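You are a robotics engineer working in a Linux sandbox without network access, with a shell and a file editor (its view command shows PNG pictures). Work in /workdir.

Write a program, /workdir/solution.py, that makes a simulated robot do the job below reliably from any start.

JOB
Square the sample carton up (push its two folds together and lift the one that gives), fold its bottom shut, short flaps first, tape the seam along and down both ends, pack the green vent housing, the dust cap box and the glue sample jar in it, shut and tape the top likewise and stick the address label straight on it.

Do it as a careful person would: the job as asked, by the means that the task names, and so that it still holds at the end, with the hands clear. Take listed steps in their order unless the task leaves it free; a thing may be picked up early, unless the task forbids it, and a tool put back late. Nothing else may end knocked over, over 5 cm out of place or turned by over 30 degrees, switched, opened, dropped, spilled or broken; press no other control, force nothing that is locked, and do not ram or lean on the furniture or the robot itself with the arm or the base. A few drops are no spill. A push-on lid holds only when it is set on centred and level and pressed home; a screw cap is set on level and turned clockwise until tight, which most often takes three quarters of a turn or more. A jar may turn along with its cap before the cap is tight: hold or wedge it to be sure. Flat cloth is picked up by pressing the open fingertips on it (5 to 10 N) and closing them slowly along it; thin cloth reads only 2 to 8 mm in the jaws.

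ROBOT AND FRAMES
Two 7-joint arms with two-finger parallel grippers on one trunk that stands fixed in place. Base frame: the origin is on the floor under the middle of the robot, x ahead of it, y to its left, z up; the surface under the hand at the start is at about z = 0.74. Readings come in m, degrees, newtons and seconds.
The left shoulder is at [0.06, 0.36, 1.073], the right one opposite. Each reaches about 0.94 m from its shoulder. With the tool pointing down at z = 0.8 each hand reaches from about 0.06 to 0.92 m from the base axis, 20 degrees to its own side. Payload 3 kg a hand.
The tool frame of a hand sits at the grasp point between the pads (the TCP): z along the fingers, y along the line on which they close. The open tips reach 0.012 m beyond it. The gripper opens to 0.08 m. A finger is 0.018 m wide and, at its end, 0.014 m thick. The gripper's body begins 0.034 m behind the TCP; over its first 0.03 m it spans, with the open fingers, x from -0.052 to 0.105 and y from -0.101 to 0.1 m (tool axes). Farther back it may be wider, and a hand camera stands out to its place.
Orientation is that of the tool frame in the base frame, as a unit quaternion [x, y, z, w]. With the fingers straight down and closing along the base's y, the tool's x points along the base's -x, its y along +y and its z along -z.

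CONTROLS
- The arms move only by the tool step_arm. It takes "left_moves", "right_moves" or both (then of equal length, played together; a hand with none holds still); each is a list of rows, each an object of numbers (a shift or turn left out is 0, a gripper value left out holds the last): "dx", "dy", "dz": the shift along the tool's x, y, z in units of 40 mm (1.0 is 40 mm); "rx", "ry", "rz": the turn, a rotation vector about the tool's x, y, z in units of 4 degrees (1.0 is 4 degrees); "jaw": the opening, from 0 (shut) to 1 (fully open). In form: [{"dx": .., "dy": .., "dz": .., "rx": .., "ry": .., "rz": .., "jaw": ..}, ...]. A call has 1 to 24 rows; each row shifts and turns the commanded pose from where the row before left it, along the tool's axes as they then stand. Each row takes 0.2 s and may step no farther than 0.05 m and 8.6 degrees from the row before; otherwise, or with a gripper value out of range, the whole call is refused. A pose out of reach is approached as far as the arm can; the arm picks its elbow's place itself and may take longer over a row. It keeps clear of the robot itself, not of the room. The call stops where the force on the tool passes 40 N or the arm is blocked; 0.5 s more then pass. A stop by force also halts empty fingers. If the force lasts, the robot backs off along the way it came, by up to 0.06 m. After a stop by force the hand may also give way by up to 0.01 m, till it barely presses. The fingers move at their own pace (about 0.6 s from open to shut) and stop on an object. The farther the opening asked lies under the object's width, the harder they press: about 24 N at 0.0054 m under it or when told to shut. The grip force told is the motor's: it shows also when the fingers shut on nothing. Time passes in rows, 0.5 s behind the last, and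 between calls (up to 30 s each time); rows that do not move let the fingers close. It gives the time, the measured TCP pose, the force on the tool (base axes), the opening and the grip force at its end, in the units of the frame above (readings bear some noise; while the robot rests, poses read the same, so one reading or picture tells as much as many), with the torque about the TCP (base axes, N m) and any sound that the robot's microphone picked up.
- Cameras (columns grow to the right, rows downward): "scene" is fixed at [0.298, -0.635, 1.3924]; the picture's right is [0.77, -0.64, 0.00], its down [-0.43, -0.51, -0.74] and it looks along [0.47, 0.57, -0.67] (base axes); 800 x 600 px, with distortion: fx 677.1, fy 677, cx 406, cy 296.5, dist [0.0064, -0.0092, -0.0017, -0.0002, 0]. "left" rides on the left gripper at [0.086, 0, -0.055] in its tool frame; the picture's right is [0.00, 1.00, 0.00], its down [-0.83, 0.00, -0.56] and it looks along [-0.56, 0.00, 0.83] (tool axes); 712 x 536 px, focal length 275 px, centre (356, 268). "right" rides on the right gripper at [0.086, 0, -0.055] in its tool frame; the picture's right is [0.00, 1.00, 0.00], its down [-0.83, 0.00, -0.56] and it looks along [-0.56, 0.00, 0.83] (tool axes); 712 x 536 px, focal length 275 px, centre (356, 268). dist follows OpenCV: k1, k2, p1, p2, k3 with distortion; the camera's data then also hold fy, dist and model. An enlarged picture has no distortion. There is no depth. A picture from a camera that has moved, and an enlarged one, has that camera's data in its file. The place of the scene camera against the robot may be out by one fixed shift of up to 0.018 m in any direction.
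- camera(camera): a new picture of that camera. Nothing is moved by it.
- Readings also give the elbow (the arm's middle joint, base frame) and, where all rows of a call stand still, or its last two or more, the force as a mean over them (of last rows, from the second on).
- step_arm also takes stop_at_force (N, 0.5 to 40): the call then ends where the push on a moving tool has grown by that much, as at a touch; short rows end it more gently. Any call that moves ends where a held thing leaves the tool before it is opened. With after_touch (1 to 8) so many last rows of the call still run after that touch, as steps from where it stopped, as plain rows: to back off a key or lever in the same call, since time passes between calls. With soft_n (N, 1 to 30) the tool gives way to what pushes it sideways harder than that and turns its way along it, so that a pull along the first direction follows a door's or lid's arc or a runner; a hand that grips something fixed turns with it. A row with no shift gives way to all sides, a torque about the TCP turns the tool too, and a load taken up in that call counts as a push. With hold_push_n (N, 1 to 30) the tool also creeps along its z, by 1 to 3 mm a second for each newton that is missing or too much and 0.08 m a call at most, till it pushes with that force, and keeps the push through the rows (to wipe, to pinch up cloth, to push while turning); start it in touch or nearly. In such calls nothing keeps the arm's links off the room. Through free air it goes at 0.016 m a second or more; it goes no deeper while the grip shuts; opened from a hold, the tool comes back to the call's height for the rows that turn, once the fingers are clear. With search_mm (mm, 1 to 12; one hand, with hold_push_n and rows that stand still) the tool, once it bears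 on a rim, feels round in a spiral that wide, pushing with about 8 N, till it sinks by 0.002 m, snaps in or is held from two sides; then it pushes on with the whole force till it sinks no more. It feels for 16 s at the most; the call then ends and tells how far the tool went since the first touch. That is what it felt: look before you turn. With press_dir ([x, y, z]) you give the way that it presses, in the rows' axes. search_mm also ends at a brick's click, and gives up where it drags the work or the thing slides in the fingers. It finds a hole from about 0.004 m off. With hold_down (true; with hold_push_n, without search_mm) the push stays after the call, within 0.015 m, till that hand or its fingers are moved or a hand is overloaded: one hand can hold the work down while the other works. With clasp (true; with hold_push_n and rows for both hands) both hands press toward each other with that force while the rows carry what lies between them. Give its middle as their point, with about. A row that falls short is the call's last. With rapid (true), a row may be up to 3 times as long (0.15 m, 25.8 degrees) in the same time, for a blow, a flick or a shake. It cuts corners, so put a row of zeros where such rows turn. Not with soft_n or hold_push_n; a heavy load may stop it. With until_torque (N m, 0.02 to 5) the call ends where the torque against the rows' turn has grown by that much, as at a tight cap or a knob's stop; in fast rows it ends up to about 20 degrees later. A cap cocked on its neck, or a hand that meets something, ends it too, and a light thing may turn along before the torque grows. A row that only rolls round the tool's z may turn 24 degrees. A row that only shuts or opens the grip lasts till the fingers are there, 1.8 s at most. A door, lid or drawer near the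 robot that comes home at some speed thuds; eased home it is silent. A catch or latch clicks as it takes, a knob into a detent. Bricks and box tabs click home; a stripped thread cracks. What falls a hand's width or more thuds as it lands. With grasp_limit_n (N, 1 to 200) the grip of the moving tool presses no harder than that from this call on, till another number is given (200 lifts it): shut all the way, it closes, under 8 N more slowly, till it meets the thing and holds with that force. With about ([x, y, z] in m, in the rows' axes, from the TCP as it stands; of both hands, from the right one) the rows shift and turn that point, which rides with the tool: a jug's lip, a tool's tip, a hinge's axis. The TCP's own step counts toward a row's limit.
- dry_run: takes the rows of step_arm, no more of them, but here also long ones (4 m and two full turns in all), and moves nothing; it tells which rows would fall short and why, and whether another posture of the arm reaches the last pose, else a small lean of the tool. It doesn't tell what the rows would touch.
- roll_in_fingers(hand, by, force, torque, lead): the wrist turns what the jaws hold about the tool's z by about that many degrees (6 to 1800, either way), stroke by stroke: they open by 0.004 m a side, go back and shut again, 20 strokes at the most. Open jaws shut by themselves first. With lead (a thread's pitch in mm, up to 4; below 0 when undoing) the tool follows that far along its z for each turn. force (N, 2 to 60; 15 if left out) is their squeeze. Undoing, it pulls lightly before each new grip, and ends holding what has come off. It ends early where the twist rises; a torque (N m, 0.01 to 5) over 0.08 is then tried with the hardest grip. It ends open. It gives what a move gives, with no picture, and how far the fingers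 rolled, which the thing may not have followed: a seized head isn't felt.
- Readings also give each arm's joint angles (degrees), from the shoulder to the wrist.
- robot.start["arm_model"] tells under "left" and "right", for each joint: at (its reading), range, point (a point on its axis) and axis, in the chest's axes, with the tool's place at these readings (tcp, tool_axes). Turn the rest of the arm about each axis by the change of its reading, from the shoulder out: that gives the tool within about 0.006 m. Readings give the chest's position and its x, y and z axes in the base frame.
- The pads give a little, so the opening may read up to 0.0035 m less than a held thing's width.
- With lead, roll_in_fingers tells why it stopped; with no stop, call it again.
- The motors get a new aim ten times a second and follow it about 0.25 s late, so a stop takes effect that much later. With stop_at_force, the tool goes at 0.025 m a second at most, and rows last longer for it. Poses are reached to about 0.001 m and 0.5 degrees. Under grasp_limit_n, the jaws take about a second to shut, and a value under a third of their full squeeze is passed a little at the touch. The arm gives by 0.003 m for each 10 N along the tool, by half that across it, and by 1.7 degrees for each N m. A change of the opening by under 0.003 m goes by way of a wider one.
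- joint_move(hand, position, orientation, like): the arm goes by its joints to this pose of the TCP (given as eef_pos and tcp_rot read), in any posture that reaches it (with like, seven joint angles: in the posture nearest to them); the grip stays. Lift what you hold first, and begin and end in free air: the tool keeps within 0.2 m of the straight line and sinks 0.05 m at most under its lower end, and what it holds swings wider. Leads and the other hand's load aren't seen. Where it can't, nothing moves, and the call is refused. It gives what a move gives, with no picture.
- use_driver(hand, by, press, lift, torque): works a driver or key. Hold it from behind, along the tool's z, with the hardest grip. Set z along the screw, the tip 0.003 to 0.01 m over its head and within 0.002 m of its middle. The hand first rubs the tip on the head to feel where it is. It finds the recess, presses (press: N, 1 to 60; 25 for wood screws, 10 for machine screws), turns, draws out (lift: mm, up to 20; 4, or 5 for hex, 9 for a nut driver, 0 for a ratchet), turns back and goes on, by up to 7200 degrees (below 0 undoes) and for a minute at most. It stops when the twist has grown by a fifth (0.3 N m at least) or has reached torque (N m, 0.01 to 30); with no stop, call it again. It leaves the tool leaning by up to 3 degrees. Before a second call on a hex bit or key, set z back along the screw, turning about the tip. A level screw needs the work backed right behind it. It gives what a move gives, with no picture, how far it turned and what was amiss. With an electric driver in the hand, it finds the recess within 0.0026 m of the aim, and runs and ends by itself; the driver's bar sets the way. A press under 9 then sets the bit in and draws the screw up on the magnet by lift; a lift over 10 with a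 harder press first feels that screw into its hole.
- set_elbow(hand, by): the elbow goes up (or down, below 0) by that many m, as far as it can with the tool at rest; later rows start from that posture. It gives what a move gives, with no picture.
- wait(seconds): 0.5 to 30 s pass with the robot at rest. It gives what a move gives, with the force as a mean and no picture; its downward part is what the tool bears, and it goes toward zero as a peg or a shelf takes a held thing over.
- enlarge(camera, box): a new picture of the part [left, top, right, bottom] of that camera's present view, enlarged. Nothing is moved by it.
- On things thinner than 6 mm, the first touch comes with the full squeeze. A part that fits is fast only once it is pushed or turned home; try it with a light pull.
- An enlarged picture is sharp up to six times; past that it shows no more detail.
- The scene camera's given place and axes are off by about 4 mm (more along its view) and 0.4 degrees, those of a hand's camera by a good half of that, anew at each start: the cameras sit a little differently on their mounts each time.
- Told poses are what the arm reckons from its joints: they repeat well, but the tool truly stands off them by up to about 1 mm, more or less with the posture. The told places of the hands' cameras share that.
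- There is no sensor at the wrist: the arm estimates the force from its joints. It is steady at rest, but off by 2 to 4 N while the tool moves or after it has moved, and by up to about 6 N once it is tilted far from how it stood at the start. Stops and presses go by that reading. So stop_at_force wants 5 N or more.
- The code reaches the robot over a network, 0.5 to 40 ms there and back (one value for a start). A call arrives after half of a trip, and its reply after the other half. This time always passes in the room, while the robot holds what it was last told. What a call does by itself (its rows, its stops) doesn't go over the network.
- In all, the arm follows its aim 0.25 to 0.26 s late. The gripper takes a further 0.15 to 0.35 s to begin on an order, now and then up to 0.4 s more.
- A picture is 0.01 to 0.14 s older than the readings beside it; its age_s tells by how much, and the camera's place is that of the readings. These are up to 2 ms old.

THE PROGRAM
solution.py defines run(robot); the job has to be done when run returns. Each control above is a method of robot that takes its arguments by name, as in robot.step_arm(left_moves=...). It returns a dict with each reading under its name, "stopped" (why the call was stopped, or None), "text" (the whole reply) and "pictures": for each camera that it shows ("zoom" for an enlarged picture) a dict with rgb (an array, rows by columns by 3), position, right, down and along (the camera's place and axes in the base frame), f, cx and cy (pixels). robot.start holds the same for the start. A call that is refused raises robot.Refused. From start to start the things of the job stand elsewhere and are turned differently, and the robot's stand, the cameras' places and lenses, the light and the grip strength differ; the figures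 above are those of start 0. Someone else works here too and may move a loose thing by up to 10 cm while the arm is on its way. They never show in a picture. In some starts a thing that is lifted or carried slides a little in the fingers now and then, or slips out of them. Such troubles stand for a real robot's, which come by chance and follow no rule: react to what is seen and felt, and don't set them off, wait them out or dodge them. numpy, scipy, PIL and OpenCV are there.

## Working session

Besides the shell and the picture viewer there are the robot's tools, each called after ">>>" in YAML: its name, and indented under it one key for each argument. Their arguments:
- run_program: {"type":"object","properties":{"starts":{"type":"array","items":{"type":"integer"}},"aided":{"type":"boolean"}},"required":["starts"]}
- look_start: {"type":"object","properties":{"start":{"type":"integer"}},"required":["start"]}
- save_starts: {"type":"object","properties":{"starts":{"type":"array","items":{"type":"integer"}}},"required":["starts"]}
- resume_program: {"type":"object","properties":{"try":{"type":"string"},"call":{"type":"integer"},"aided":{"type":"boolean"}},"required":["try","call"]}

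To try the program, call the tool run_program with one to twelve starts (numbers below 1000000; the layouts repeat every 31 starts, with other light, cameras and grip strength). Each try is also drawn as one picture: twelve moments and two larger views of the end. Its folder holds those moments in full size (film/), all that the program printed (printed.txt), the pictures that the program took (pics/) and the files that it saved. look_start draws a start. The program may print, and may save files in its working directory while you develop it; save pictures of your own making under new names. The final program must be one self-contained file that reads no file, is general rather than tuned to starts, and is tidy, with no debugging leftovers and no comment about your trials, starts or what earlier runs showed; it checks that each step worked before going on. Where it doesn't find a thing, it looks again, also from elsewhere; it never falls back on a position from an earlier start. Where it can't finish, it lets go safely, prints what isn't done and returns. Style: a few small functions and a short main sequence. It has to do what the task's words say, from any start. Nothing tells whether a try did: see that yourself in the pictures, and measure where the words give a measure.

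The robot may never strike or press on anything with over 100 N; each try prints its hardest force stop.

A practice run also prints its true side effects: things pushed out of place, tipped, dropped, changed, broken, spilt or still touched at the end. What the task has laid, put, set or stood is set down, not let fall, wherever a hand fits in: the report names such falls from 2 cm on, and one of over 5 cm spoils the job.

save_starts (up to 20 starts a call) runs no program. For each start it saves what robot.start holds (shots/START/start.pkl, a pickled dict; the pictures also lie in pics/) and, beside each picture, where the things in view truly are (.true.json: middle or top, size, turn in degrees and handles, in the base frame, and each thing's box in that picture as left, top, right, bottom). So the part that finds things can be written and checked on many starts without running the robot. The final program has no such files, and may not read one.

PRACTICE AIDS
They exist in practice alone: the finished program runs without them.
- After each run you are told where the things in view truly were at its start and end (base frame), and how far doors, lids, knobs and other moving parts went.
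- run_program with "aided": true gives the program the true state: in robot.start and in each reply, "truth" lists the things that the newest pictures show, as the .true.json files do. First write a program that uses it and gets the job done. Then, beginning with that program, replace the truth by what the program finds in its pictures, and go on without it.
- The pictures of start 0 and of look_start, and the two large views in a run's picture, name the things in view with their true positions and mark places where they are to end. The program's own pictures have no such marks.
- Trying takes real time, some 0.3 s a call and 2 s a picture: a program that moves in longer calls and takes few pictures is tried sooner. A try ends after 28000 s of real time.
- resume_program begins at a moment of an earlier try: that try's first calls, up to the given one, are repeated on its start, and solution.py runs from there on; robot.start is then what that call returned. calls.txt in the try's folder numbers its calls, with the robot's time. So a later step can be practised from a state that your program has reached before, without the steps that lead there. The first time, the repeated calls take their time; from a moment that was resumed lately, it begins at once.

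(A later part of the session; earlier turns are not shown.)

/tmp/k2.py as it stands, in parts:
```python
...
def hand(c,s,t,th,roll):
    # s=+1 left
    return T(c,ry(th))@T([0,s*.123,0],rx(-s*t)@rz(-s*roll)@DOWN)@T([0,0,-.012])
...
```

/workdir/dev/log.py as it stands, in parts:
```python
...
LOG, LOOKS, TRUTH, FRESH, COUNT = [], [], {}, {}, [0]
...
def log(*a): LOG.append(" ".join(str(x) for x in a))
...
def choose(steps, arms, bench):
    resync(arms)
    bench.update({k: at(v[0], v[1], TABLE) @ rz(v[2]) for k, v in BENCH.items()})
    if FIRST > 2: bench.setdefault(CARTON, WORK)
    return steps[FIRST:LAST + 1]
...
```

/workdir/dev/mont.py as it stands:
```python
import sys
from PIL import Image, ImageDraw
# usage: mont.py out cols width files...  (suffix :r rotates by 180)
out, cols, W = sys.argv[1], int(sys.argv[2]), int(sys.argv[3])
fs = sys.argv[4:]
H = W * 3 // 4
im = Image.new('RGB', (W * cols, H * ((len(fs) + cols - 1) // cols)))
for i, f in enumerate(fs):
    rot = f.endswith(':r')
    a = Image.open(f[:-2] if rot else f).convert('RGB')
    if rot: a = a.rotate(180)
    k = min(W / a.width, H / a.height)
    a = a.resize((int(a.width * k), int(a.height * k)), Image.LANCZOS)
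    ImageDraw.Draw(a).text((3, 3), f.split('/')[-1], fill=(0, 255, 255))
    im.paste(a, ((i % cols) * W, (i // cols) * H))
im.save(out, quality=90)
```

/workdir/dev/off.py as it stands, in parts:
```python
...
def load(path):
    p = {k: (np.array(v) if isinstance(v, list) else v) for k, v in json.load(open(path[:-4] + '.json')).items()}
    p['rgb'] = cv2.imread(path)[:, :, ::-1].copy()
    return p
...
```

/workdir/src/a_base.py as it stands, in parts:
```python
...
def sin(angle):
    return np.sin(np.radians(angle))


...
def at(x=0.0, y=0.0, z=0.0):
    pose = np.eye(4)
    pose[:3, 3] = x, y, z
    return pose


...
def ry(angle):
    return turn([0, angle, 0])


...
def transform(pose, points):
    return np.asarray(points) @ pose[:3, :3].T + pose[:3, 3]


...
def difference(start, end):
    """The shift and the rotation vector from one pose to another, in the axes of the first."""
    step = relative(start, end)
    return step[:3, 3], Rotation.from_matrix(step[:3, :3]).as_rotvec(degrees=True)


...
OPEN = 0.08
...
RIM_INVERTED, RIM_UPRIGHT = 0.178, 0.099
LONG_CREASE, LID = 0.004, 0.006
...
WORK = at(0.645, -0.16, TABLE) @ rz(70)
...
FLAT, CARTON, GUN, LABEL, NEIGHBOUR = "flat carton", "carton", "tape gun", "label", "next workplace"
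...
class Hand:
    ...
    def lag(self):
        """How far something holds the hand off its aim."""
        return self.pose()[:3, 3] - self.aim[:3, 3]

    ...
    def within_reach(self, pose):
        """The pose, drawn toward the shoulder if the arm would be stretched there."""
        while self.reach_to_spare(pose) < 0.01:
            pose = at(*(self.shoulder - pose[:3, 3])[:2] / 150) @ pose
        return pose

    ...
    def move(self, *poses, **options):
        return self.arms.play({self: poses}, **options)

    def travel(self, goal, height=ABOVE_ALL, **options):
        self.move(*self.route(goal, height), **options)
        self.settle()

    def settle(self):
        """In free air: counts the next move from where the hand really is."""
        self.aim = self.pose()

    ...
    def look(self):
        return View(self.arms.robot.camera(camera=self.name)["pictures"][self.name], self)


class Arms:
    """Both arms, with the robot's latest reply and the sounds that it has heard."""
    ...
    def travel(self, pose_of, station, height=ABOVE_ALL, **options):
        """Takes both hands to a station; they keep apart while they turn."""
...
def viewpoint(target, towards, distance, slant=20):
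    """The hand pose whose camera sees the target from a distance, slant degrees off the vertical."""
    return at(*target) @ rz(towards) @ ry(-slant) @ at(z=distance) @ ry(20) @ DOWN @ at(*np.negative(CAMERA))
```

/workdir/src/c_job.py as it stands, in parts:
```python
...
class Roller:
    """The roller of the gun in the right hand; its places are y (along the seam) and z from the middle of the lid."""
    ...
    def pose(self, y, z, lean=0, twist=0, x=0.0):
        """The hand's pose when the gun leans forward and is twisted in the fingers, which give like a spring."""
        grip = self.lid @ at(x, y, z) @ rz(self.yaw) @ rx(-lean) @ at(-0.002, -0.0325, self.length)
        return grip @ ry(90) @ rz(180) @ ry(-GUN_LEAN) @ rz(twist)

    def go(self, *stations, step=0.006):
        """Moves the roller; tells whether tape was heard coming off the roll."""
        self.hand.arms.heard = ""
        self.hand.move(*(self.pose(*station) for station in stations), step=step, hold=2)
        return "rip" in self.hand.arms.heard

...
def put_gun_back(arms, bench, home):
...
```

```bash
cd /workdir && ls runs/063_start51 runs/063_start51/film; D=runs/061_start45 ./lg 0 200; echo; D=runs/062_start45 ./lg 0 200 | cut -c1-150; echo; D=runs/059_start45 ./lg 0 200 | cut -c1-150
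```

```text
runs/063_start51:
aims.pkl
calls.txt
film
film.png
log.txt
looks.pkl
pics
printed.txt
solution.py

runs/063_start51/film:
00_0s.png
01_21s.png
02_35s.png
03_57s.png
04_78s.png
05_92s.png
06_111s.png
07_127s.png
08_154s.png
09_186s.png
10_208s.png
11_245s.png
#80 198s  R[803,-220,1037] e-1,0,0 F-2,1,-1 o22.1 aim -146.0,-58.0 felt [-145.2  -57.7] rot -0.11 len 169.5 g 20
yaw -6
#81 200s  R[791,-218,1037] e1,0,0 F1,-1,-1 o22.1 aim -133.0,-58.0 felt [-136.4  -58. ] rot -0.76 len 169.5 g 20
yaw -3
#82 202s  R[792,-216,1037] e1,0,0 F2,-2,-1 o22.1 aim -133.0,-58.0 felt [-135.8  -58.3] rot -0.68 len 169.5 g 20
yaw 0
#83 204s  R[792,-215,1037] e1,0,0 F1,-3,-2 o22.1 aim -133.0,-58.0 felt [-135.5  -57.8] rot -0.57 len 169.5 g 20
yaw 3
#84 206s  R[793,-214,1038] e1,0,1 F2,-1,-2 o22.1 aim -133.0,-58.0 felt [-136.4  -57.5] rot -0.81 len 169.5 g 20
yaw 6
#85 208s  R[793,-214,1038] e1,0,1 F2,-1,-2 o22.1 aim -133.0,-58.0 felt [-136.7  -57.8] rot -0.78 len 169.5 g 20
yaw 0
#86 210s  R[791,-215,1038] e2,0,1 F4,-2,-2 o24.7 aim -130.5,-58.0 felt [-109.2  -52. ] rot -1.97 len 169.5 g 20
   ! 87  heard: rip
#87 211s  R[790,-215,1048] e1,0,1 F2,-4,-2 o25.2 aim -130.5,-48.0 felt [-106.4  -41.9] rot -1.71 len 169.5 g 20
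#88 213s  R[790,-215,1058] e1,-1,1 F2,-3,-3 o25.2 aim -130.5,-38.0 felt [-105.5  -31. ] rot -1.59 len 169.5 g 20
   ! 89  heard: rip
#89 214s  R[790,-215,1068] e1,0,1 F5,-3,-3 o25.5 aim -130.5,-28.0 felt [-104.9  -21.6] rot -1.76 len 169.5 g 20
   ! 90  heard: rip
#90 216s  R[790,-215,1092] e1,0,1 F5,-3,-4 o25.5 aim -130.5,-4.0 felt [-104.2    2.9] rot -1.85 len 169.5 g 20

#80 198s  R[802,-220,1026] e-1,0,1 F-2,0,-2 o22.1 aim -146.0,-70.0 felt [-144.8  -69.1] rot -0.16 len 169.5 g 20
yaw 6
#81 200s  R[792,-214,1025] e2,-1,0 F2,0,-1 o24.4 aim -130.5,-70.0 felt [-111.9  -65.9] rot -1.57 len 169.5 g 20
#82 201s  R[792,-214,1036] e2,-2,0 F4,-2,-4 o24.7 aim -130.5,-58.0 felt [-108.   -53.1] rot -1.22 len 169.5 g 20
#83 203s  R[798,-214,1036] e0,0,-1 F-3,0,-2 o22.1 aim -139.0,-58.0 felt [-138.6  -58.7] rot 0.28 len 169.5 g 20
yaw -6
#84 205s  R[790,-217,1024] e2,-1,-1 F4,-3,-3 o25.2 aim -130.5,-70.0 felt [-110.5  -66. ] rot -1.14 len 169.5 g 20
#85 207s  R[790,-217,1036] e2,-1,-1 F2,-2,-2 o25.5 aim -130.5,-58.0 felt [-107.9  -53.6] rot -1.33 len 169.5 g 20
#86 208s  R[796,-220,1036] e1,0,-1 F-2,1,-1 o22.1 aim -139.0,-58.0 felt [-139.   -59.2] rot 0.23 len 169.5 g 20
yaw 4.5
#87 210s  R[792,-214,1026] e2,-1,1 F2,-1,-2 o24.7 aim -130.5,-70.0 felt [-110.4  -64.8] rot -1.20 len 169.5 g 20
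#88 212s  R[792,-214,1037] e2,-1,0 F3,-2,-2 o25.0 aim -130.5,-58.0 felt [-108.5  -52.8] rot -1.42 len 169.5 g 20
#89 213s  R[799,-215,1037] e1,0,0 F0,0,-2 o22.1 aim -139.0,-58.0 felt [-139.3  -58. ] rot 0.25 len 169.5 g 20
yaw -4.5
#90 216s  R[791,-217,1026] e2,-1,1 F4,-2,-3 o25.0 aim -130.5,-70.0 felt [-111.2  -64.7] rot -1.30 len 169.5 g 20
#91 217s  R[791,-216,1038] e3,0,1 F2,-1,-1 o25.2 aim -130.5,-58.0 felt [-108.5  -52.2] rot -1.40 len 169.5 g 20
#92 219s  R[797,-219,1036] e1,1,-1 F-2,-1,-1 o22.1 aim -139.0,-58.0 felt [-138.6  -58.5] rot 0.34 len 169.5 g 20
yaw 3.2
#93 221s  R[792,-214,1025] e3,-1,0 F1,-1,-2 o24.7 aim -130.5,-70.0 felt [-110.5  -65.3] rot -0.99 len 169.5 g 20
#94 222s  R[792,-214,1038] e3,-1,1 F2,-2,-3 o25.0 aim -130.5,-58.0 felt [-108.2  -51.8] rot -1.17 len 169.5 g 20
#95 224s  R[799,-216,1036] e1,0,-1 F-3,1,-2 o22.1 aim -139.0,-58.0 felt [-139.9  -58.7] rot 0.14 len 169.5 g 20
yaw -3.2
#96 226s  R[791,-216,1025] e2,0,0 F2,-2,1 o24.7 aim -130.5,-70.0 felt [-110.3  -64.9] rot -1.16 len 169.5 g 20
#97 227s  R[791,-216,1037] e2,0,0 F3,-1,-1 o25.2 aim -130.5,-58.0 felt [-107.4  -52.6] rot -1.22 len 169.5 g 20
#98 229s  R[798,-218,1037] e2,1,0 F-2,0,-2 o22.1 aim -139.0,-58.0 felt [-139.6  -57.7] rot 0.38 len 169.5 g 20
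yaw 2.2
#99 231s  R[792,-215,1025] e3,-1,0 F2,-1,-1 o24.4 aim -130.5,-70.0 felt [-111.7  -65.7] rot -1.24 len 169.5 g 20
#100 233s  R[793,-215,1037] e3,-1,0 F1,-2,-4 o25.0 aim -130.5,-58.0 felt [-108.6  -52.9] rot -1.09 len 169.5 g 20
#101 234s  R[799,-216,1037] e2,1,0 F-2,-1,-2 o22.1 aim -139.0,-58.0 felt [-139.8  -57.8] rot 0.28 len 169.5 g 21
yaw -2.2
#102 236s  R[792,-215,1025] e3,0,0 F1,-2,-1 o24.7 aim -130.5,-70.0 felt [-111.7  -65.4] rot -1.56 len 169.5 g 20
#103 238s  R[792,-215,1038] e3,0,1 F2,-1,-3 o25.2 aim -130.5,-58.0 felt [-108.2  -52. ] rot -1.26 len 169.5 g 20
#104 239s  R[798,-217,1037] e1,1,0 F-3,0,-2 o22.1 aim -139.0,-58.0 felt [-139.3  -58.2] rot 0.20 len 169.5 g 20
yaw 1.4
#105 242s  R[792,-215,1025] e3,-1,0 F4,0,-2 o24.4 aim -130.5,-70.0 felt [-111.5  -65. ] rot -1.24 len 169.5 g 20
#106 243s  R[792,-214,1037] e3,0,0 F3,-1,-3 o25.0 aim -130.5,-58.0 felt [-108.4  -52.4] rot -1.14 len 169.5 g 20
#107 245s  R[800,-216,1037] e2,1,0 F-1,-1,-3 o22.1 aim -139.0,-58.0 felt [-139.7  -58. ] rot 0.37 len 169.5 g 20
yaw -1.4
#108 247s  R[792,-215,1025] e3,0,0 F2,-1,-1 o24.4 aim -130.5,-70.0 felt [-111.6  -65.8] rot -1.30 len 169.5 g 20
#109 248s  R[792,-215,1037] e3,0,0 F1,-1,-3 o25.0 aim -130.5,-58.0 felt [-108.1  -52.3] rot -1.12 len 169.5 g 20
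#110 250s  R[799,-217,1036] e2,1,0 F0,0,-2 o22.1 aim -139.0,-58.0 felt [-139.5  -58.4] rot 0.31 len 169.5 g 20
yaw 0.7
#111 252s  R[792,-214,1026] e3,0,1 F2,-2,-2 o24.2 aim -130.5,-70.0 felt [-112.2  -65.1] rot -1.50 len 169.5 g 20
#112 253s  R[792,-214,1038] e3,0,1 F3,-3,-2 o24.7 aim -130.5,-58.0 felt [-108.7  -52.2] rot -1.31 len 169.5 g 20
#113 255s  R[799,-216,1037] e2,1,0 F-3,-1,-4 o22.1 aim -139.0,-58.0 felt [-140.3  -58.2] rot 0.22 len 169.5 g 20
yaw -0.7
#114 257s  R[792,-215,1026] e3,0,1 F2,-1,-2 o24.4 aim -130.5,-70.0 felt [-111.   -64.8] rot -1.29 len 169.5 g 20
#115 259s  R[792,-215,1037] e3,-1,0 F2,-1,-1 o24.7 aim -130.5,-58.0 felt [-108.9  -52.5] rot -1.22 len 169.5 g 20
#116 260s  R[799,-217,1037] e2,1,0 F-1,0,-1 o22.1 aim -139.0,-58.0 felt [-139.1  -58.1] rot 0.44 len 169.5 g 20
yaw 8
#117 262s  R[793,-212,1049] e3,0,0 F1,-1,-3 o25.2 aim -130.5,-46.0 felt [-106.1  -39.6] rot -1.23 len 169.5 g 20
#118 263s  R[794,-212,1061] e4,0,0 F1,-2,-4 o25.2 aim -130.5,-34.0 felt [-105.8  -27.9] rot -1.08 len 169.5 g 20
#119 264s  R[793,-212,1073] e3,0,0 F3,-1,-3 o25.2 aim -130.5,-22.0 felt [-105.8  -16. ] rot -1.13 len 169.5 g 20
#120 266s  R[793,-212,1084] e3,0,-1 F2,-2,-3 o25.2 aim -130.5,-10.0 felt [-105.6   -4.7] rot -1.13 len 169.5 g 20

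#71 175s travel R[789,-536,931] e0,0,0 F0,0,0 | c[615,-239,871 -20 90] w89 b90,90,90,90 t0,?,2,1
#73 178s take_gun R[777,-538,772] e-1,1,1 F1,0,0 o55.1 | c[615,-239,871 -20 90] w89 b90,90,90,90 t0,?,2,1
#74 179s grip R[777,-538,771] e0,0,0 F1,1,0 o26.0 | c[615,-239,871 -20 90] w89 b90,90,90,90 t0,?,2,1
#75 181s take_gun R[796,-534,772] e0,1,1 F-3,1,0 o26.0 | c[615,-239,871 -20 90] w89 b90,90,90,90 t0,?,2,1
#76 182s grip R[796,-534,772] e-1,1,1 F0,-1,0 o22.1 | c[615,-239,871 -20 90] w89 b90,90,90,90 t0,?,2,1
#77 184s take_gun R[795,-534,871] e-1,1,0 F-1,-1,-4 o22.1 | c[615,-239,871 -20 90] w89 b90,90,90,90 t0,?,2,1
#78 189s  R[796,-324,1036] e0,-1,0 F-1,-2,-3 o22.1 | c[615,-239,871 -20 90] w89 b90,90,90,90 t0,?,2,0
#79 190s  R[825,-227,1035] e0,1,0 F-2,-1,0 o22.1 | c[615,-239,871 -20 90] w89 b90,90,90,90 t0,?,?,1
#80 192s  R[779,-210,1038] e0,1,0 F-2,0,0 o22.1 | c[615,-239,871 -20 90] w89 b90,90,90,90 t0,?,?,1
   > aim -146.0,-58 press -0.1 rot 0.00 o 22.1 Fy 1.8 M -0.15 
#81 194s  R[772,-208,1039] e1,0,0 F0,0,-1 o22.1 | c[615,-239,871 -20 90] w89 b90,90,90,90 t0,?,?,1
   > aim -138.0,-58 press 0.5 rot 0.07 o 22.1 Fy 0.1 M -0.10 
#82 195s  R[768,-207,1039] e0,0,1 F2,0,-1 o22.1 | c[615,-239,871 -20 90] w89 b90,90,90,90 t0,?,?,1
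   > aim -134.7,-58 press 1.8 rot -0.47 o 22.1 Fy -1.6 M -0.49 
#83 196s  R[766,-206,1039] e1,-1,1 F2,-2,-1 o22.1 | c[615,-239,871 -20 90] w89 b90,90,90,90 t0,?,?,1
   > aim -131.3,-58 press 4.4 rot -0.98 o 22.1 Fy -2.9 M -0.70 
#84 198s  R[764,-206,1039] e2,-1,1 F3,-2,-2 o22.1 | c[615,-239,871 -20 90] w89 b90,90,90,90 t0,?,?,1
   > aim -128.0,-58 press 6.2 rot -1.05 o 22.1 Fy -3.4 M -0.79 
#85 199s  R[760,-205,1040] e2,-1,1 F7,-1,0 o22.4 | c[615,-239,871 -20 90] w89 b90,90,90,90 t0,?,?,1
   > aim -124.7,-58 press 7.2 rot -1.36 o 22.4 Fy -6.5 M -0.86 
#86 200s  R[758,-204,1040] e3,-2,2 F7,-1,0 o22.9 | c[615,-239,871 -20 90] w89 b90,90,90,90 t0,?,?,1
   > aim -121.3,-58 press 8.1 rot -1.46 o 22.9 Fy -6.6 M -1.00 
#87 202s  R[755,-203,1040] e3,-2,2 F8,-1,-1 o23.1 | c[615,-239,871 -20 90] w89 b90,90,90,90 t0,?,?,1
   > aim -118.0,-58 press 8.6 rot -1.46 o 23.1 Fy -8.1 M -0.94 
#88 203s  R[753,-203,1055] e2,-2,0 F3,-1,-2 o23.4 | c[615,-239,871 -20 90] w89 b90,90,90,90 t0,?,?,0
   > aim -117.0,-42 press 5.5 rot -0.86 o 23.4 Fy -2.9 M -0.61 
   ! 89  heard: rip
#89 205s  R[752,-202,1071] e2,-2,0 F3,-3,-2 o23.4 | c[615,-239,871 -20 90] w89 b90,90,90,90 t0,?,2,0
   > aim -116.0,-26 press 5.5 rot -0.98 o 23.4 Fy -3.7 M -0.82 heard: rip
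   ! 90  heard: rip
#90 206s  R[750,-202,1087] e1,-2,0 F3,-2,-2 o23.4 | c[615,-239,871 -20 90] w89 b90,90,90,90 t0,?,2,0
   > aim -115.0,-10 press 5.8 rot -1.20 o 23.4 Fy -3.6 M -1.03 heard: rip
#91 208s  R[753,-203,1087] e1,-2,1 F-1,-1,-1 o23.4 | c[615,-239,871 -20 90] w89 b90,90,90,90 t0,?,2,0
   > aim -119.0,-10 press 2.0 rot -0.28 o 23.4 Fy 0.4 M -0.37 
#92 209s  R[760,-205,1087] e0,-1,0 F-2,0,-1 o22.6 | c[615,-239,871 -20 90] w89 b90,90,90,90 t0,?,2,0
   > aim -126.0,-10 press 1.8 rot -0.24 o 22.6 Fy 1.4 M -0.40 
#93 211s  R[767,-208,1087] e1,-1,0 F-1,-1,-2 o22.1 | c[615,-239,871 -20 90] w89 b90,90,90,90 t0,?,2,0
   > aim -133.0,-10 press 2.1 rot -0.24 o 22.1 Fy 0.5 M -0.40 
#94 212s  R[773,-210,1087] e0,-1,0 F-1,0,-1 o22.1 | c[615,-239,871 -20 90] w89 b90,90,90,90 t0,?,2,0
   > aim -140.0,-10 press 0.0 rot 0.21 o 22.1 Fy 1.4 M -0.13 
```

```bash
cd /workdir && python3 -c "
import cv2,numpy as np
a=cv2.imread('runs/063_start51/film.png'); print(a.shape)
b=cv2.imread('runs/063_start45/film.png'); c=cv2.imread('runs/061_start45/film.png')
h=a.shape[0]
cv2.imwrite('v/m.jpg',np.vstack([x[int(x.shape[0]*.6):] for x in (a,c)]))
"; ls runs/057_start47/pics | grep png | tr '\n' ' '; python3 -c "
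import pickle
L=pickle.load(open('/workdir/runs/057_start47/looks.pkl','rb'))
print([(i,l['tag'][:14],l['cam'][0]) for i,l in enumerate(L)])
l=[l for l in L if 'check_tape' in l['tag']][0]
for k,v in l['truth'].items():
    if 'tape' in k or k=='sample carton': print(k,v)
"
```

```text
(1000, 1280, 3)
000_left.png 000_right.png 000_scene.png 002_left.png 003_right.png 006_left.png 007_right.png 011_left.png 019_left.png 023_left.png 031_left.png 035_left.png 043_left.png 047_right.png 054_right.png 061_right.png 090_left.png 091_right.png 110_left.png 111_right.png 123_right.png 163_left.png 164_right.png 166_left.png 167_right.png 180_left.png 181_right.png 196_left.png 215_left.png 218_left.png 230_left.png 233_left.png 245_left.png 247_left.png 248_right.png 265_left.png 266_right.png 278_right.png 312_left.png 313_right.png 315_left.png 316_right.png 320_left.png 325_left.png 343_right.png [(0, 'survey', 'l'), (1, 'survey', 'r'), (2, 'survey', 'l'), (3, 'survey', 'r'), (4, 'find<pick_up', 'l'), (5, 'find<set_aside', 'l'), (6, 'find<pick_up', 'l'), (7, 'find<set_aside', 'l'), (8, 'find<pick_up', 'l'), (9, 'find<set_aside', 'l'), (10, 'find<drag_into', 'r'), (11, 'find<drag_into', 'r'), (12, 'find<drag_into', 'r'), (13, 'find_carton<br', 'l'), (14, 'find_carton<br', 'r'), (15, 'check_short_fl', 'l'), (16, 'check_short_fl', 'r'), (17, 'find<take_gun', 'r'), (18, 'check_tape<tap', 'l'), (19, 'check_tape<tap', 'r'), (20, 'find_carton<tu', 'l'), (21, 'find_carton<tu', 'r'), (22, 'find_carton<br', 'l'), (23, 'find_carton<br', 'r'), (24, 'find<pick_up', 'l'), (25, 'check_packed<p', 'l'), (26, 'find<pick_up', 'l'), (27, 'check_packed<p', 'l'), (28, 'find<pick_up', 'l'), (29, 'check_packed<p', 'l'), (30, 'find_carton<br', 'l'), (31, 'find_carton<br', 'r'), (32, 'check_short_fl',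 'l'), (33, 'check_short_fl', 'r'), (34, 'find<take_gun', 'r'), (35, 'check_tape<tap', 'l'), (36, 'check_tape<tap', 'r'), (37, 'find_carton<st', 'l'), (38, 'find_carton<st', 'r'), (39, 'find<peel_labe', 'l'), (40, 'label_in_hand<', 'l'), (41, 'check_label<st', 'r')]
sample carton {'name': 'sample carton', 'centre': [0.617, -0.237, 0.871], 'size': [0.24, 0.101, 0.004], 'yaw': -20.0, 'tilt': 90, 'foot_top_z': [0.821, 0.922]}
```

View /workdir/v/m.jpg

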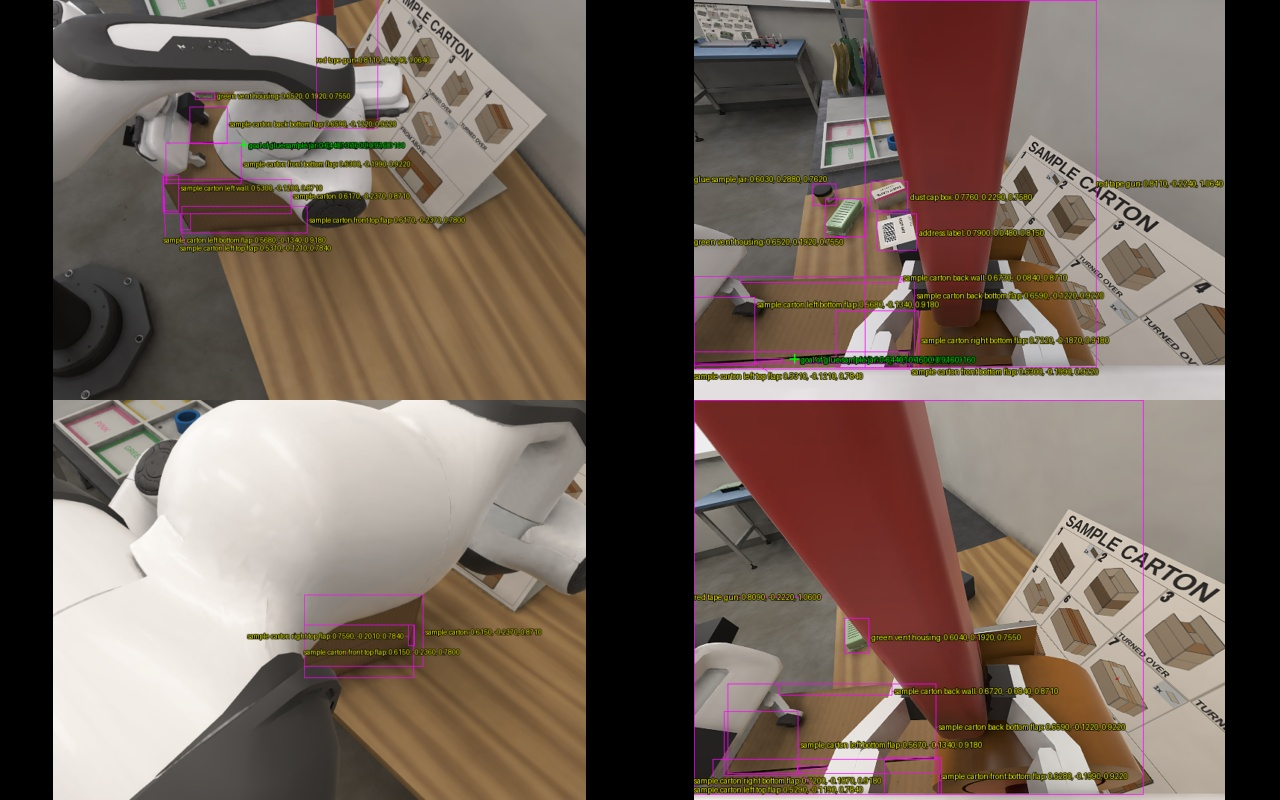

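```bash
cd /workdir && cat > dev/pics.py <<'E'
import pickle, glob, json, numpy as np
def looks(D):
    L = pickle.load(open(D + '/looks.pkl', 'rb')); F = sorted(glob.glob(D + '/pics/*.png')); out = []
    P = {f: np.array(json.load(open(f[:-4] + '.json'))['position']) for f in F if glob.glob(f[:-4] + '.json')}
    used = set()
    for l in L:
        c = [f for f in P if f not in used and l['cam'] in f and np.linalg.norm(P[f] - l['position']) < 3e-4]
        if c: used.add(c[0]); out.append({**l, 'file': c[0]})
    return out
if __name__ == '__main__':
    import sys, re
    for r in sys.argv[2:]:
        for D in sorted(glob.glob(f'/workdir/runs/{r}*')):
            print(*[l['file'] for l in looks(D) if re.search(sys.argv[1], l['tag'] + ' ' + l['cam'])], end=' ')
E
python3 dev/mont.py v/m.jpg 2 712 $(python3 dev/pics.py check_tape 057_start51 057_start47 | cut -d' ' -f1-4)
```

```text
(no output)
```

View /workdir/v/m.jpg

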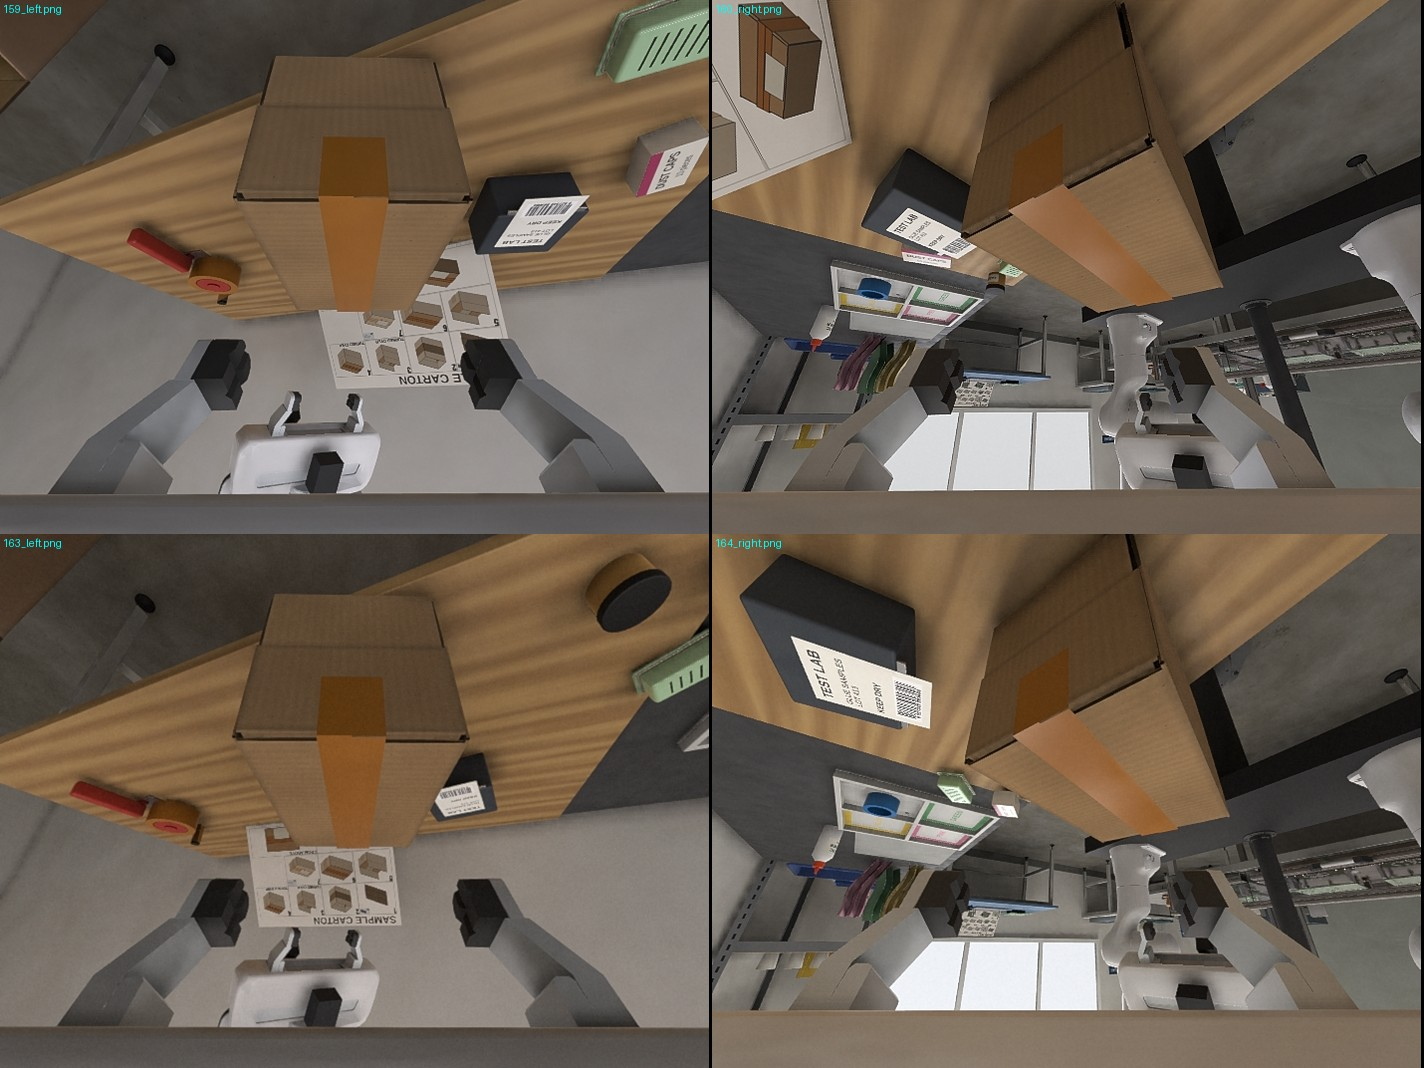

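```bash
cd /workdir && cat > dev/x1.py <<'E'
def _run(robot):
    arms = Arms(robot); bench = {}; choose([], arms, bench); hand = arms.right; lid = WORK @ at(z=RIM_INVERTED + LID)
    r = Roller(hand, lid); r.length = .175
    r.go((-.16, -.004, 0), step=.01); hand.look(); log(FRESH.get("red tape gun"), hand.pose())
    hand.move(r.pose(-.16, .04, 0), r.pose(-.11, .04, 0)); hand.settle()
    r.go((-.11, .007, 0), step=.004); r.go((-.11, .04, 0))
    hand.move(r.pose(-0.12, 0.04, x=-0.17))
    put_gun_back(arms, bench, bench[GUN])
    hand.travel(hand.within_reach(viewpoint(transform(lid, (0, -.12, -.006)), 125, .2, 48)), lid[2, 3] + .094, jaw=OPEN); hand.look()
E
./rs 063_start45 @87 9 aid dev/x1.py
```

```text
runs/063_start45 call 87
```

>>> resume_program:
  try: "063_start45"
  call: 87
  aided: true

```text
start 45: the program ran to its end; ended at 233 s after 13 calls; force stops 0; side effects: lab carton back bottom is still touched; lab carton front bottom is still touched; picture: runs/064_start45/film.png
truly, at the start (base frame, m): sample carton middle [0.664, -0.089, 0.742], turned -83.0 degrees; green vent housing middle [0.681, 0.118, 0.755], turned 88.0 degrees; sample carton inside top [0.619, -0.095, 0.823], turned -83.0 degrees; dust cap box middle [0.737, 0.254, 0.758], turned -112.0 degrees; glue sample jar middle [0.632, 0.301, 0.762], turned 67.0 degrees; address label middle [0.86, 0.194, 0.815], turned -66.0 degrees; sample carton back bottom flap middle [0.593, -0.259, 0.751], turned to 0.0 degrees (shut 90.0, open 0.0); sample carton back wall middle [0.683, -0.248, 0.751], turned to 178.0 degrees (shut 90.0, open 0.0); sample carton right bottom flap middle [0.602, -0.299, 0.745], turned to -0.0 degrees (shut 90.0, open 0.0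); sample carton front bottom flap middle [0.573, -0.101, 0.742], turned to 0.0 degrees (shut 90.0, open 0.0); sample carton right wall middle [0.689, -0.288, 0.745], turned to 2.0 degrees (shut 90.0, open 0.0); sample carton left bottom flap middle [0.572, -0.06, 0.748], turned to 0.0 degrees (shut 90.0, open 0.0); sample carton left wall middle [0.659, -0.049, 0.748], turned to 2.0 degrees (shut 90.0, open 0.0); sample carton back top flap middle [0.774, -0.237, 0.751], turned to 0.0 degrees (shut 90.0, open 0.0); sample carton right top flap middle [0.775, -0.277, 0.745], turned to -0.0 degrees (shut 90.0, open 0.0); sample carton front top flap middle [0.754, -0.078, 0.742], turned to 0.0 degrees (shut 90.0, open 0.0)
truly, at the end (base frame, m): sample carton middle [0.614, -0.237, 0.871], turned -20.0 degrees; green vent housing middle [0.603, 0.192, 0.755], turned 90.0 degrees; sample carton inside top [0.642, -0.16, 0.916], turned -20.0 degrees; dust cap box middle [0.737, 0.254, 0.758], turned -112.0 degrees; glue sample jar middle [0.632, 0.301, 0.762], turned 67.0 degrees; address label middle [0.86, 0.194, 0.815], turned -66.0 degrees; sample carton left bottom flap middle [0.567, -0.134, 0.918], turned to 90.9 degrees (shut 90.0, open 0.0); sample carton front bottom flap middle [0.628, -0.199, 0.922], turned to 90.3 degrees (shut 90.0, open 0.0); sample carton back bottom flap middle [0.659, -0.123, 0.922], turned to 90.4 degrees (shut 90.0, open 0.0); sample carton left wall middle [0.529, -0.12, 0.871], turned to 88.6 degrees (shut 90.0, open 0.0); sample carton back wall middle [0.673, -0.084, 0.871], turned to 91.4 degrees (shut 90.0, open 0.0); sample carton right bottom flap middle [0.72, -0.187, 0.917], turned to 91.6 degrees (shut 90.0, open 0.0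); sample carton left top flap middle [0.529, -0.12, 0.784], turned to 0.0 degrees (shut 90.0, open 0.0); sample carton right wall middle [0.758, -0.202, 0.871], turned to 88.6 degrees (shut 90.0, open 0.0); sample carton front top flap middle [0.615, -0.236, 0.78], turned to 1.4 degrees (shut 90.0, open 0.0); sample carton back top flap middle [0.672, -0.085, 0.78], turned to 0.3 degrees (shut 90.0, open 0.0)
truly, parts that move: sample carton back bottom flap turns from 90 (shut) to 0 (open) degrees: 0 at the start, 0 to 90.4 on the way, 90.4 at the end; sample carton back wall turns from 90 (shut) to 0 (open) degrees: 178 at the start, 47.5 to 178 on the way, 91.4 at the end; sample carton right bottom flap turns from 90 (shut) to 0 (open) degrees: -0 at the start, -7.7 to 148.8 on the way, 91.6 at the end; sample carton front bottom flap turns from 90 (shut) to 0 (open) degrees: 0 at the start, 0 to 90.4 on the way, 90.3 at the end; sample carton right wall turns from 90 (shut) to 0 (open) degrees: 2 at the start, 2 to 132.5 on the way, 88.6 at the end; sample carton left bottom flap turns from 90 (shut) to 0 (open) degrees: 0 at the start, -7.8 to 144.1 on the way, 90.9 at the end; sample carton left wall turns from 90 (shut) to 0 (open) degrees: 2 at the start, 2 to 132.5 on the way, 88.6 at the end; sample carton back top flap turns from 90 (shut) to 0 (open) degrees: 0 at the start, 0 to 0.9 on the way, 0.3 at the end
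```

```bash
cd /workdir && sed -E 's/ q\([^)]*\)//g' runs/064_start45/log.txt | cut -c1-250 | head -14; python3 dev/mont.py v/m.jpg 2 712 $(ls runs/064_start45/pics/*_right.png | tail -2)
```

```text
#88 211s  R[825,-228,1096] e0,-1,1 F-2,0,-2 o22.1 aim -160.0,-4.0 felt [-161.7   -3.5] rot -0.35 len 175.0 g 20
{'name': 'red tape gun', 'centre': [0.841, -0.236, 1.055], 'size': [0.307, 0.125, 0.058], 'yaw': -106.0, 'tilt': 86, 'foot_top_z': [0.9, 1.211], 'handles': [[0.827, -0.224, 1.148]]} [[ 0.06    0.938   0.3414  0.8254]
 [ 0.1824 -0.3465  0.9201 -0.2284]
 [ 0.9814  0.0071 -0.1919  1.0957]
 [ 0.      0.      0.      1.    ]]
#90 213s  R[779,-211,1139] e1,0,0 F-2,0,-2 o22.1 | c[614,-237,871 -20 90] w89 b90,90,90,90 t0,?,1,0
   ! 91  heard: rip
#91 215s  R[779,-212,1117] e0,-1,11 F1,-2,17 o22.1 aim -110.0,7.0 felt [-110.7   18.2] rot 0.09 len 175.0 g 20
#92 217s  R[779,-211,1139] e0,0,0 F-3,0,-1 o22.1 aim -110.0,40.0 felt [-110.2   40. ] rot 0.14 len 175.0 g 20
   ! 93  heard: snap
#93 219s  R[730,-373,1138] e0,1,-1 F-2,0,-3 o22.1 | c[614,-237,871 -20 90] w89 b91,92,90,90 t0,?,1,0
#94 224s put_gun_back R[789,-535,841] e0,1,0 F0,2,-3 o21.8 | c[614,-238,871 -20 90] w89 b91,92,90,90 t0,?,2,0
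#95 225s put_gun_back R[789,-534,784] e-1,2,1 F1,1,-2 o22.1 | c[614,-238,871 -20 90] w89 b91,92,90,90 t0,?,2,0
#96 226s put_gun_back R[789,-535,772] e0,1,2 F0,0,2 o22.1 | c[614,-238,871 -20 90] w89 b91,92,90,90 t0,?,2,0
```

View /workdir/v/m.jpg

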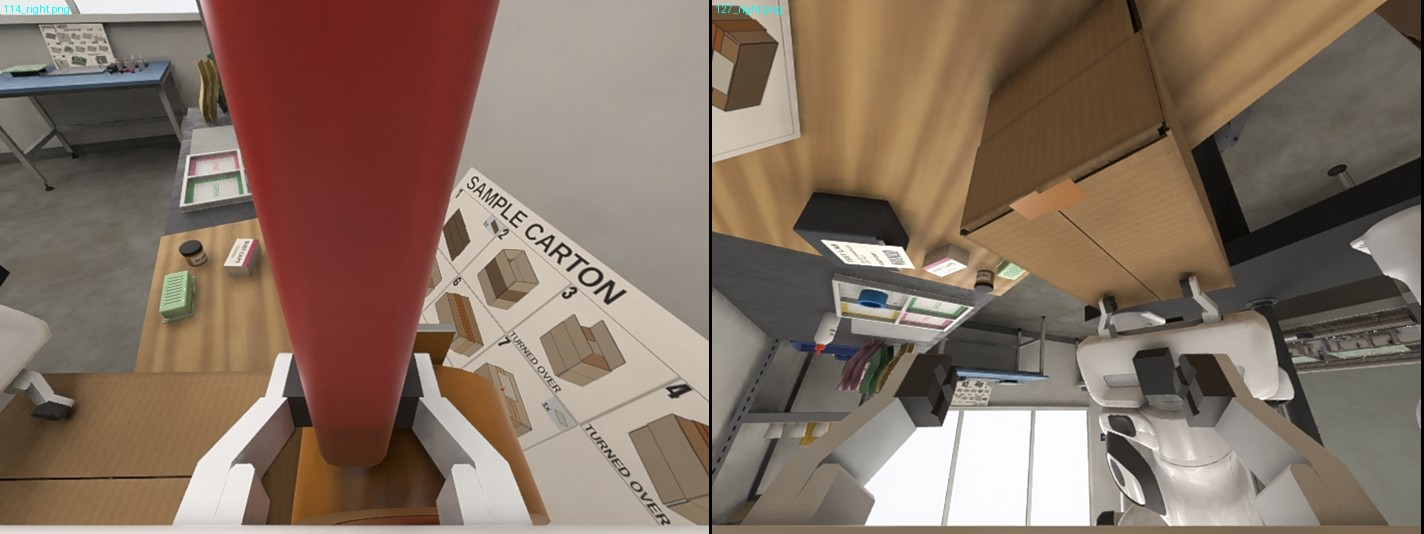

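```bash
cd /workdir && cat > dev/x1.py <<'E'
def _run(robot):
    arms = Arms(robot); bench = {}; choose([], arms, bench); hand = arms.right; lid = WORK @ at(z=RIM_INVERTED + LID)
    r = Roller(hand, lid); r.length = .1805; OUT = []
    def away():
        hand.move(r.pose(-.15, -.03)); arms.heard = ""; hand.move(r.pose(-.15, .04), r.pose(-.12, .04, x=-.2)); OUT.append("   away: " + arms.heard); hand.move(r.pose(-.15, .04))
    def trial(name, values, setup, start, top=False):
        r.yaw = 0; r.lid = lid; setup(values[0]); r.go(start, step=.02); hand.settle(); s = ""
        for v in values:
            hit = r.go(setup(v), step=.003); d = difference(hand.aim, hand.pose())
            s += f" {v:g}:{hand.lag()[2] * 1000 if top else -d[1][2]:.1f}" + "*" * hit
            if hit: break
        OUT.append(name + s); r.go(start, step=.01); r.yaw = 0; r.lid = lid
        if hit:
            if top: hand.move(r.pose(-.1, .04), r.pose(-.12, .04, x=-.2), r.pose(-.1, .04))
            else: away()
    def roll(a):
        r.lid = lid @ at(-.035, 0, .0125 + .024 * sin(abs(a))) @ ry(a) @ at(z=-.0125); return (-.1, .007)
    def yaw(a, z=-.045): r.yaw = a; return (-.127 - .024 * sin(abs(a)), z - abs(a) * .0015, 0)
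    hand.move(r.pose(-.16, -.05), r.pose(-.16, .04))
    trial("top force", list(range(0, 11)), lambda v: (-.1, .0125 - v * .0007, 0, 0, .035), (-.1, .03, 0, 0, .035), True)
    trial("top roll", list(range(-14, 1, 2)), roll, (-.1, .03), True)
    hand.move(r.pose(-.16, .04))
    trial("wall yaw+", list(range(10, -11, -1)), yaw, (-.15, -.05))
    trial("wall yaw-", list(range(-10, 11, 1)), yaw, (-.15, -.05))
    trial("wall lean", list(range(14, -9, -2)), lambda v: (-.127, -.02 - (v + 8) * .0005, v), (-.15, -.03, 14))
    trial("wall force -8", list(range(2, 16)), lambda v: (-.1355 + v / 1000, -.04, -8), (-.145, -.04, -8))
    trial("wall force +4", list(range(2, 16)), lambda v: (-.1355 + v / 1000, -.04, 4), (-.145, -.04, 4))
    print("\n".join(OUT))
E
./rs 057_start47 @103 9 aid dev/x1.py
```

```text
runs/057_start47 call 103
```

>>> resume_program:
  try: "057_start47"
  call: 103
  aided: true

```text
start 47: the program ran to its end; ended at 349 s after 71 calls; force stops 0; side effects: lab carton back bottom is still touched; lab carton front bottom is still touched; lab gun is still touched; picture: runs/065_start47/film.png
truly, at the start (base frame, m): sample carton middle [0.715, -0.34, 0.742], turned -78.0 degrees; green vent housing middle [0.674, -0.029, 0.755], turned -16.0 degrees; sample carton inside top [0.672, -0.35, 0.823], turned -78.0 degrees; dust cap box middle [0.627, 0.077, 0.758], turned -161.0 degrees; glue sample jar middle [0.669, -0.133, 0.762], turned 110.0 degrees; address label middle [0.879, -0.038, 0.815], turned -81.0 degrees; sample carton left bottom flap middle [0.621, -0.319, 0.748], turned to 0.0 degrees (shut 90.0, open 0.0); sample carton front bottom flap middle [0.626, -0.359, 0.742], turned to 0.0 degrees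 (shut 90.0, open 0.0); label feeder middle [0.905, -0.033, 0.777], turned -81.0 degrees; sample carton back bottom flap middle [0.659, -0.516, 0.751], turned to 0.0 degrees (shut 90.0, open 0.0); sample carton left wall middle [0.707, -0.301, 0.748], turned to 2.0 degrees (shut 90.0, open 0.0); sample carton right bottom flap middle [0.671, -0.554, 0.745], turned to -0.0 degrees (shut 90.0, open 0.0); sample carton back wall middle [0.749, -0.497, 0.751], turned to 178.0 degrees (shut 90.0, open 0.0); sample carton left top flap middle [0.792, -0.283, 0.748], turned to 0.0 degrees (shut 90.0, open 0.0)
truly, at the end (base frame, m): sample carton middle [0.617, -0.237, 0.871], turned -20.0 degrees; green vent housing middle [0.724, 0.245, 0.753], turned -59.0 degrees; sample carton inside top [0.644, -0.16, 0.916], turned -20.0 degrees; dust cap box middle [0.604, 0.244, 0.756], turned -58.0 degrees; glue sample jar middle [0.604, 0.121, 0.762], turned 120.0 degrees; address label middle [0.879, -0.038, 0.815], turned -81.0 degrees; sample carton left bottom flap middle [0.569, -0.133, 0.918], turned to 90.0 degrees (shut 90.0, open 0.0); red tape gun middle [0.832, -0.228, 1.105], turned 54.0 degrees; sample carton front bottom flap middle [0.63, -0.199, 0.922], turned to 90.3 degrees (shut 90.0, open 0.0); sample carton back bottom flap middle [0.66, -0.122, 0.922], turned to 90.3 degrees (shut 90.0, open 0.0); sample carton left wall middle [0.531, -0.119, 0.871], turned to 89.3 degrees (shut 90.0, open 0.0); sample carton back wall middle [0.674, -0.084, 0.871], turned to 90.7 degrees (shut 90.0, open 0.0); sample carton right bottom flap middle [0.722, -0.188, 0.918], turned to 90.0 degrees (shut 90.0, open 0.0); sample carton left top flap middle [0.531, -0.119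, 0.784], turned to 0.0 degrees (shut 90.0, open 0.0); sample carton front top flap middle [0.617, -0.237, 0.78], turned to 0.8 degrees (shut 90.0, open 0.0); sample carton back top flap middle [0.674, -0.085, 0.78], turned to 1.0 degrees (shut 90.0, open 0.0)
truly, parts that move: sample carton left bottom flap turns from 90 (shut) to 0 (open) degrees: 0 at the start, -7.7 to 144.8 on the way, 90 at the end; sample carton front bottom flap turns from 90 (shut) to 0 (open) degrees: 0 at the start, 0 to 90.3 on the way, 90.3 at the end; sample carton back bottom flap turns from 90 (shut) to 0 (open) degrees: 0 at the start, 0 to 90.3 on the way, 90.3 at the end; sample carton left wall turns from 90 (shut) to 0 (open) degrees: 2 at the start, 2 to 130.8 on the way, 89.3 at the end; sample carton right bottom flap turns from 90 (shut) to 0 (open) degrees: -0 at the start, -8.2 to 146 on the way, 90 at the end; sample carton back wall turns from 90 (shut) to 0 (open) degrees: 178 at the start, 49.2 to 178 on the way, 90.7 at the end; sample carton left top flap turns from 90 (shut) to 0 (open) degrees: 0 at the start, 0 to 0 on the way, 0 at the end; sample carton front top flap turns from 90 (shut) to 0 (open) degrees: 0 at the start, 0 to 1.7 on the way, 0.8 at the end
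top force 0:0.8 1:0.4 2:0.6 3:1.3 4:2.0 5:2.8 6:3.5 7:4.2 8:4.8 9:5.5 10:6.2
top roll -14:1.7 -12:1.8 -10:2.2 -8:2.4 -6:3.1 -4:3.4 -2:3.8 0:4.3
wall yaw+ 10:1.7 9:1.8 8:1.5 7:1.7 6:1.8 5:1.6 4:1.7 3:1.7*
   away: heard: snap
wall yaw- -10:1.6 -9:1.5 -8:1.4 -7:1.5 -6:1.4 -5:1.3 -4:1.4*
   away: heard: snap
wall lean 14:1.9*
   away: heard: snap
wall force -8 2:0.3*
   away: heard: snap
wall force +4 2:0.7 3:0.9 4:1.0 5:1.3*
   away: heard: snap
```

```bash
cd /workdir && grep -A1 heard runs/065_start47/log.txt | sed -E 's/ q\([^)]*\)//g' | grep -v '^--' | cut -c1-120; python3 -c "
import cv2
a=cv2.imread('runs/065_start47/film.png'); cv2.imwrite('v/m.jpg',a[600:])"
```

```text
   ! 137 trial heard: rip
#137 290s trial R[797,-217,1055] e1,-2,0 F2,-1,-3 o22.1 aim -128.3,-49.5 felt [-135.2  -50.4] rot -1.74 len 180.5 g 30
   ! 140 away<trial heard: snap
#140 295s away<trial R[719,-402,1145] e0,-1,0 F-2,1,-2 o21.8 | c[616,-238,871 -20 90] w89 b90,90,90,90 t0,?,1,1
   ! 149 trial heard: rip
#149 308s trial R[796,-220,1054] e2,-1,1 F2,-1,-3 o22.1 aim -128.7,-51.0 felt [-135.   -51.2] rot -1.35 len 180.5 g 30
   ! 152 away<trial heard: snap
#152 313s away<trial R[718,-402,1144] e-1,0,0 F-3,0,-3 o21.8 | c[616,-238,871 -20 90] w89 b90,90,90,90 t0,?,1,1
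   ! 155 trial heard: rip
#155 320s trial R[754,-202,1076] e2,-1,0 F4,-2,-3 o22.1 aim -127.0,-31.0 felt [-135.2  -30.5] rot -1.90 len 180.5 g 30
   ! 158 away<trial heard: snap
#158 324s away<trial R[719,-401,1145] e0,1,0 F-2,1,-4 o21.8 | c[616,-238,871 -20 90] w89 b90,90,90,90 t0,?,1,1
   ! 161 trial heard: rip
#161 330s trial R[824,-228,1059] e1,-1,1 F0,-1,-3 o21.8 aim -133.5,-40.0 felt [-135.9  -39.5] rot -0.33 len 180.5 g 30
   ! 164 away<trial heard: snap
#164 335s away<trial R[719,-401,1145] e0,1,0 F-3,-1,-3 o21.8 | c[616,-238,871 -20 90] w89 b90,90,90,90 t0,?,1,1
   ! 170 trial heard: rip
#170 343s trial R[787,-214,1067] e1,-1,0 F1,-1,-4 o21.8 aim -130.5,-40.0 felt [-136.2  -40. ] rot -1.28 len 180.5 g 30
   ! 173 away<trial heard: snap
#173 347s away<trial R[718,-402,1144] e-1,0,0 F-2,2,-5 o21.8 | c[616,-238,871 -20 90] w89 b90,90,90,90 t0,?,1,1
```

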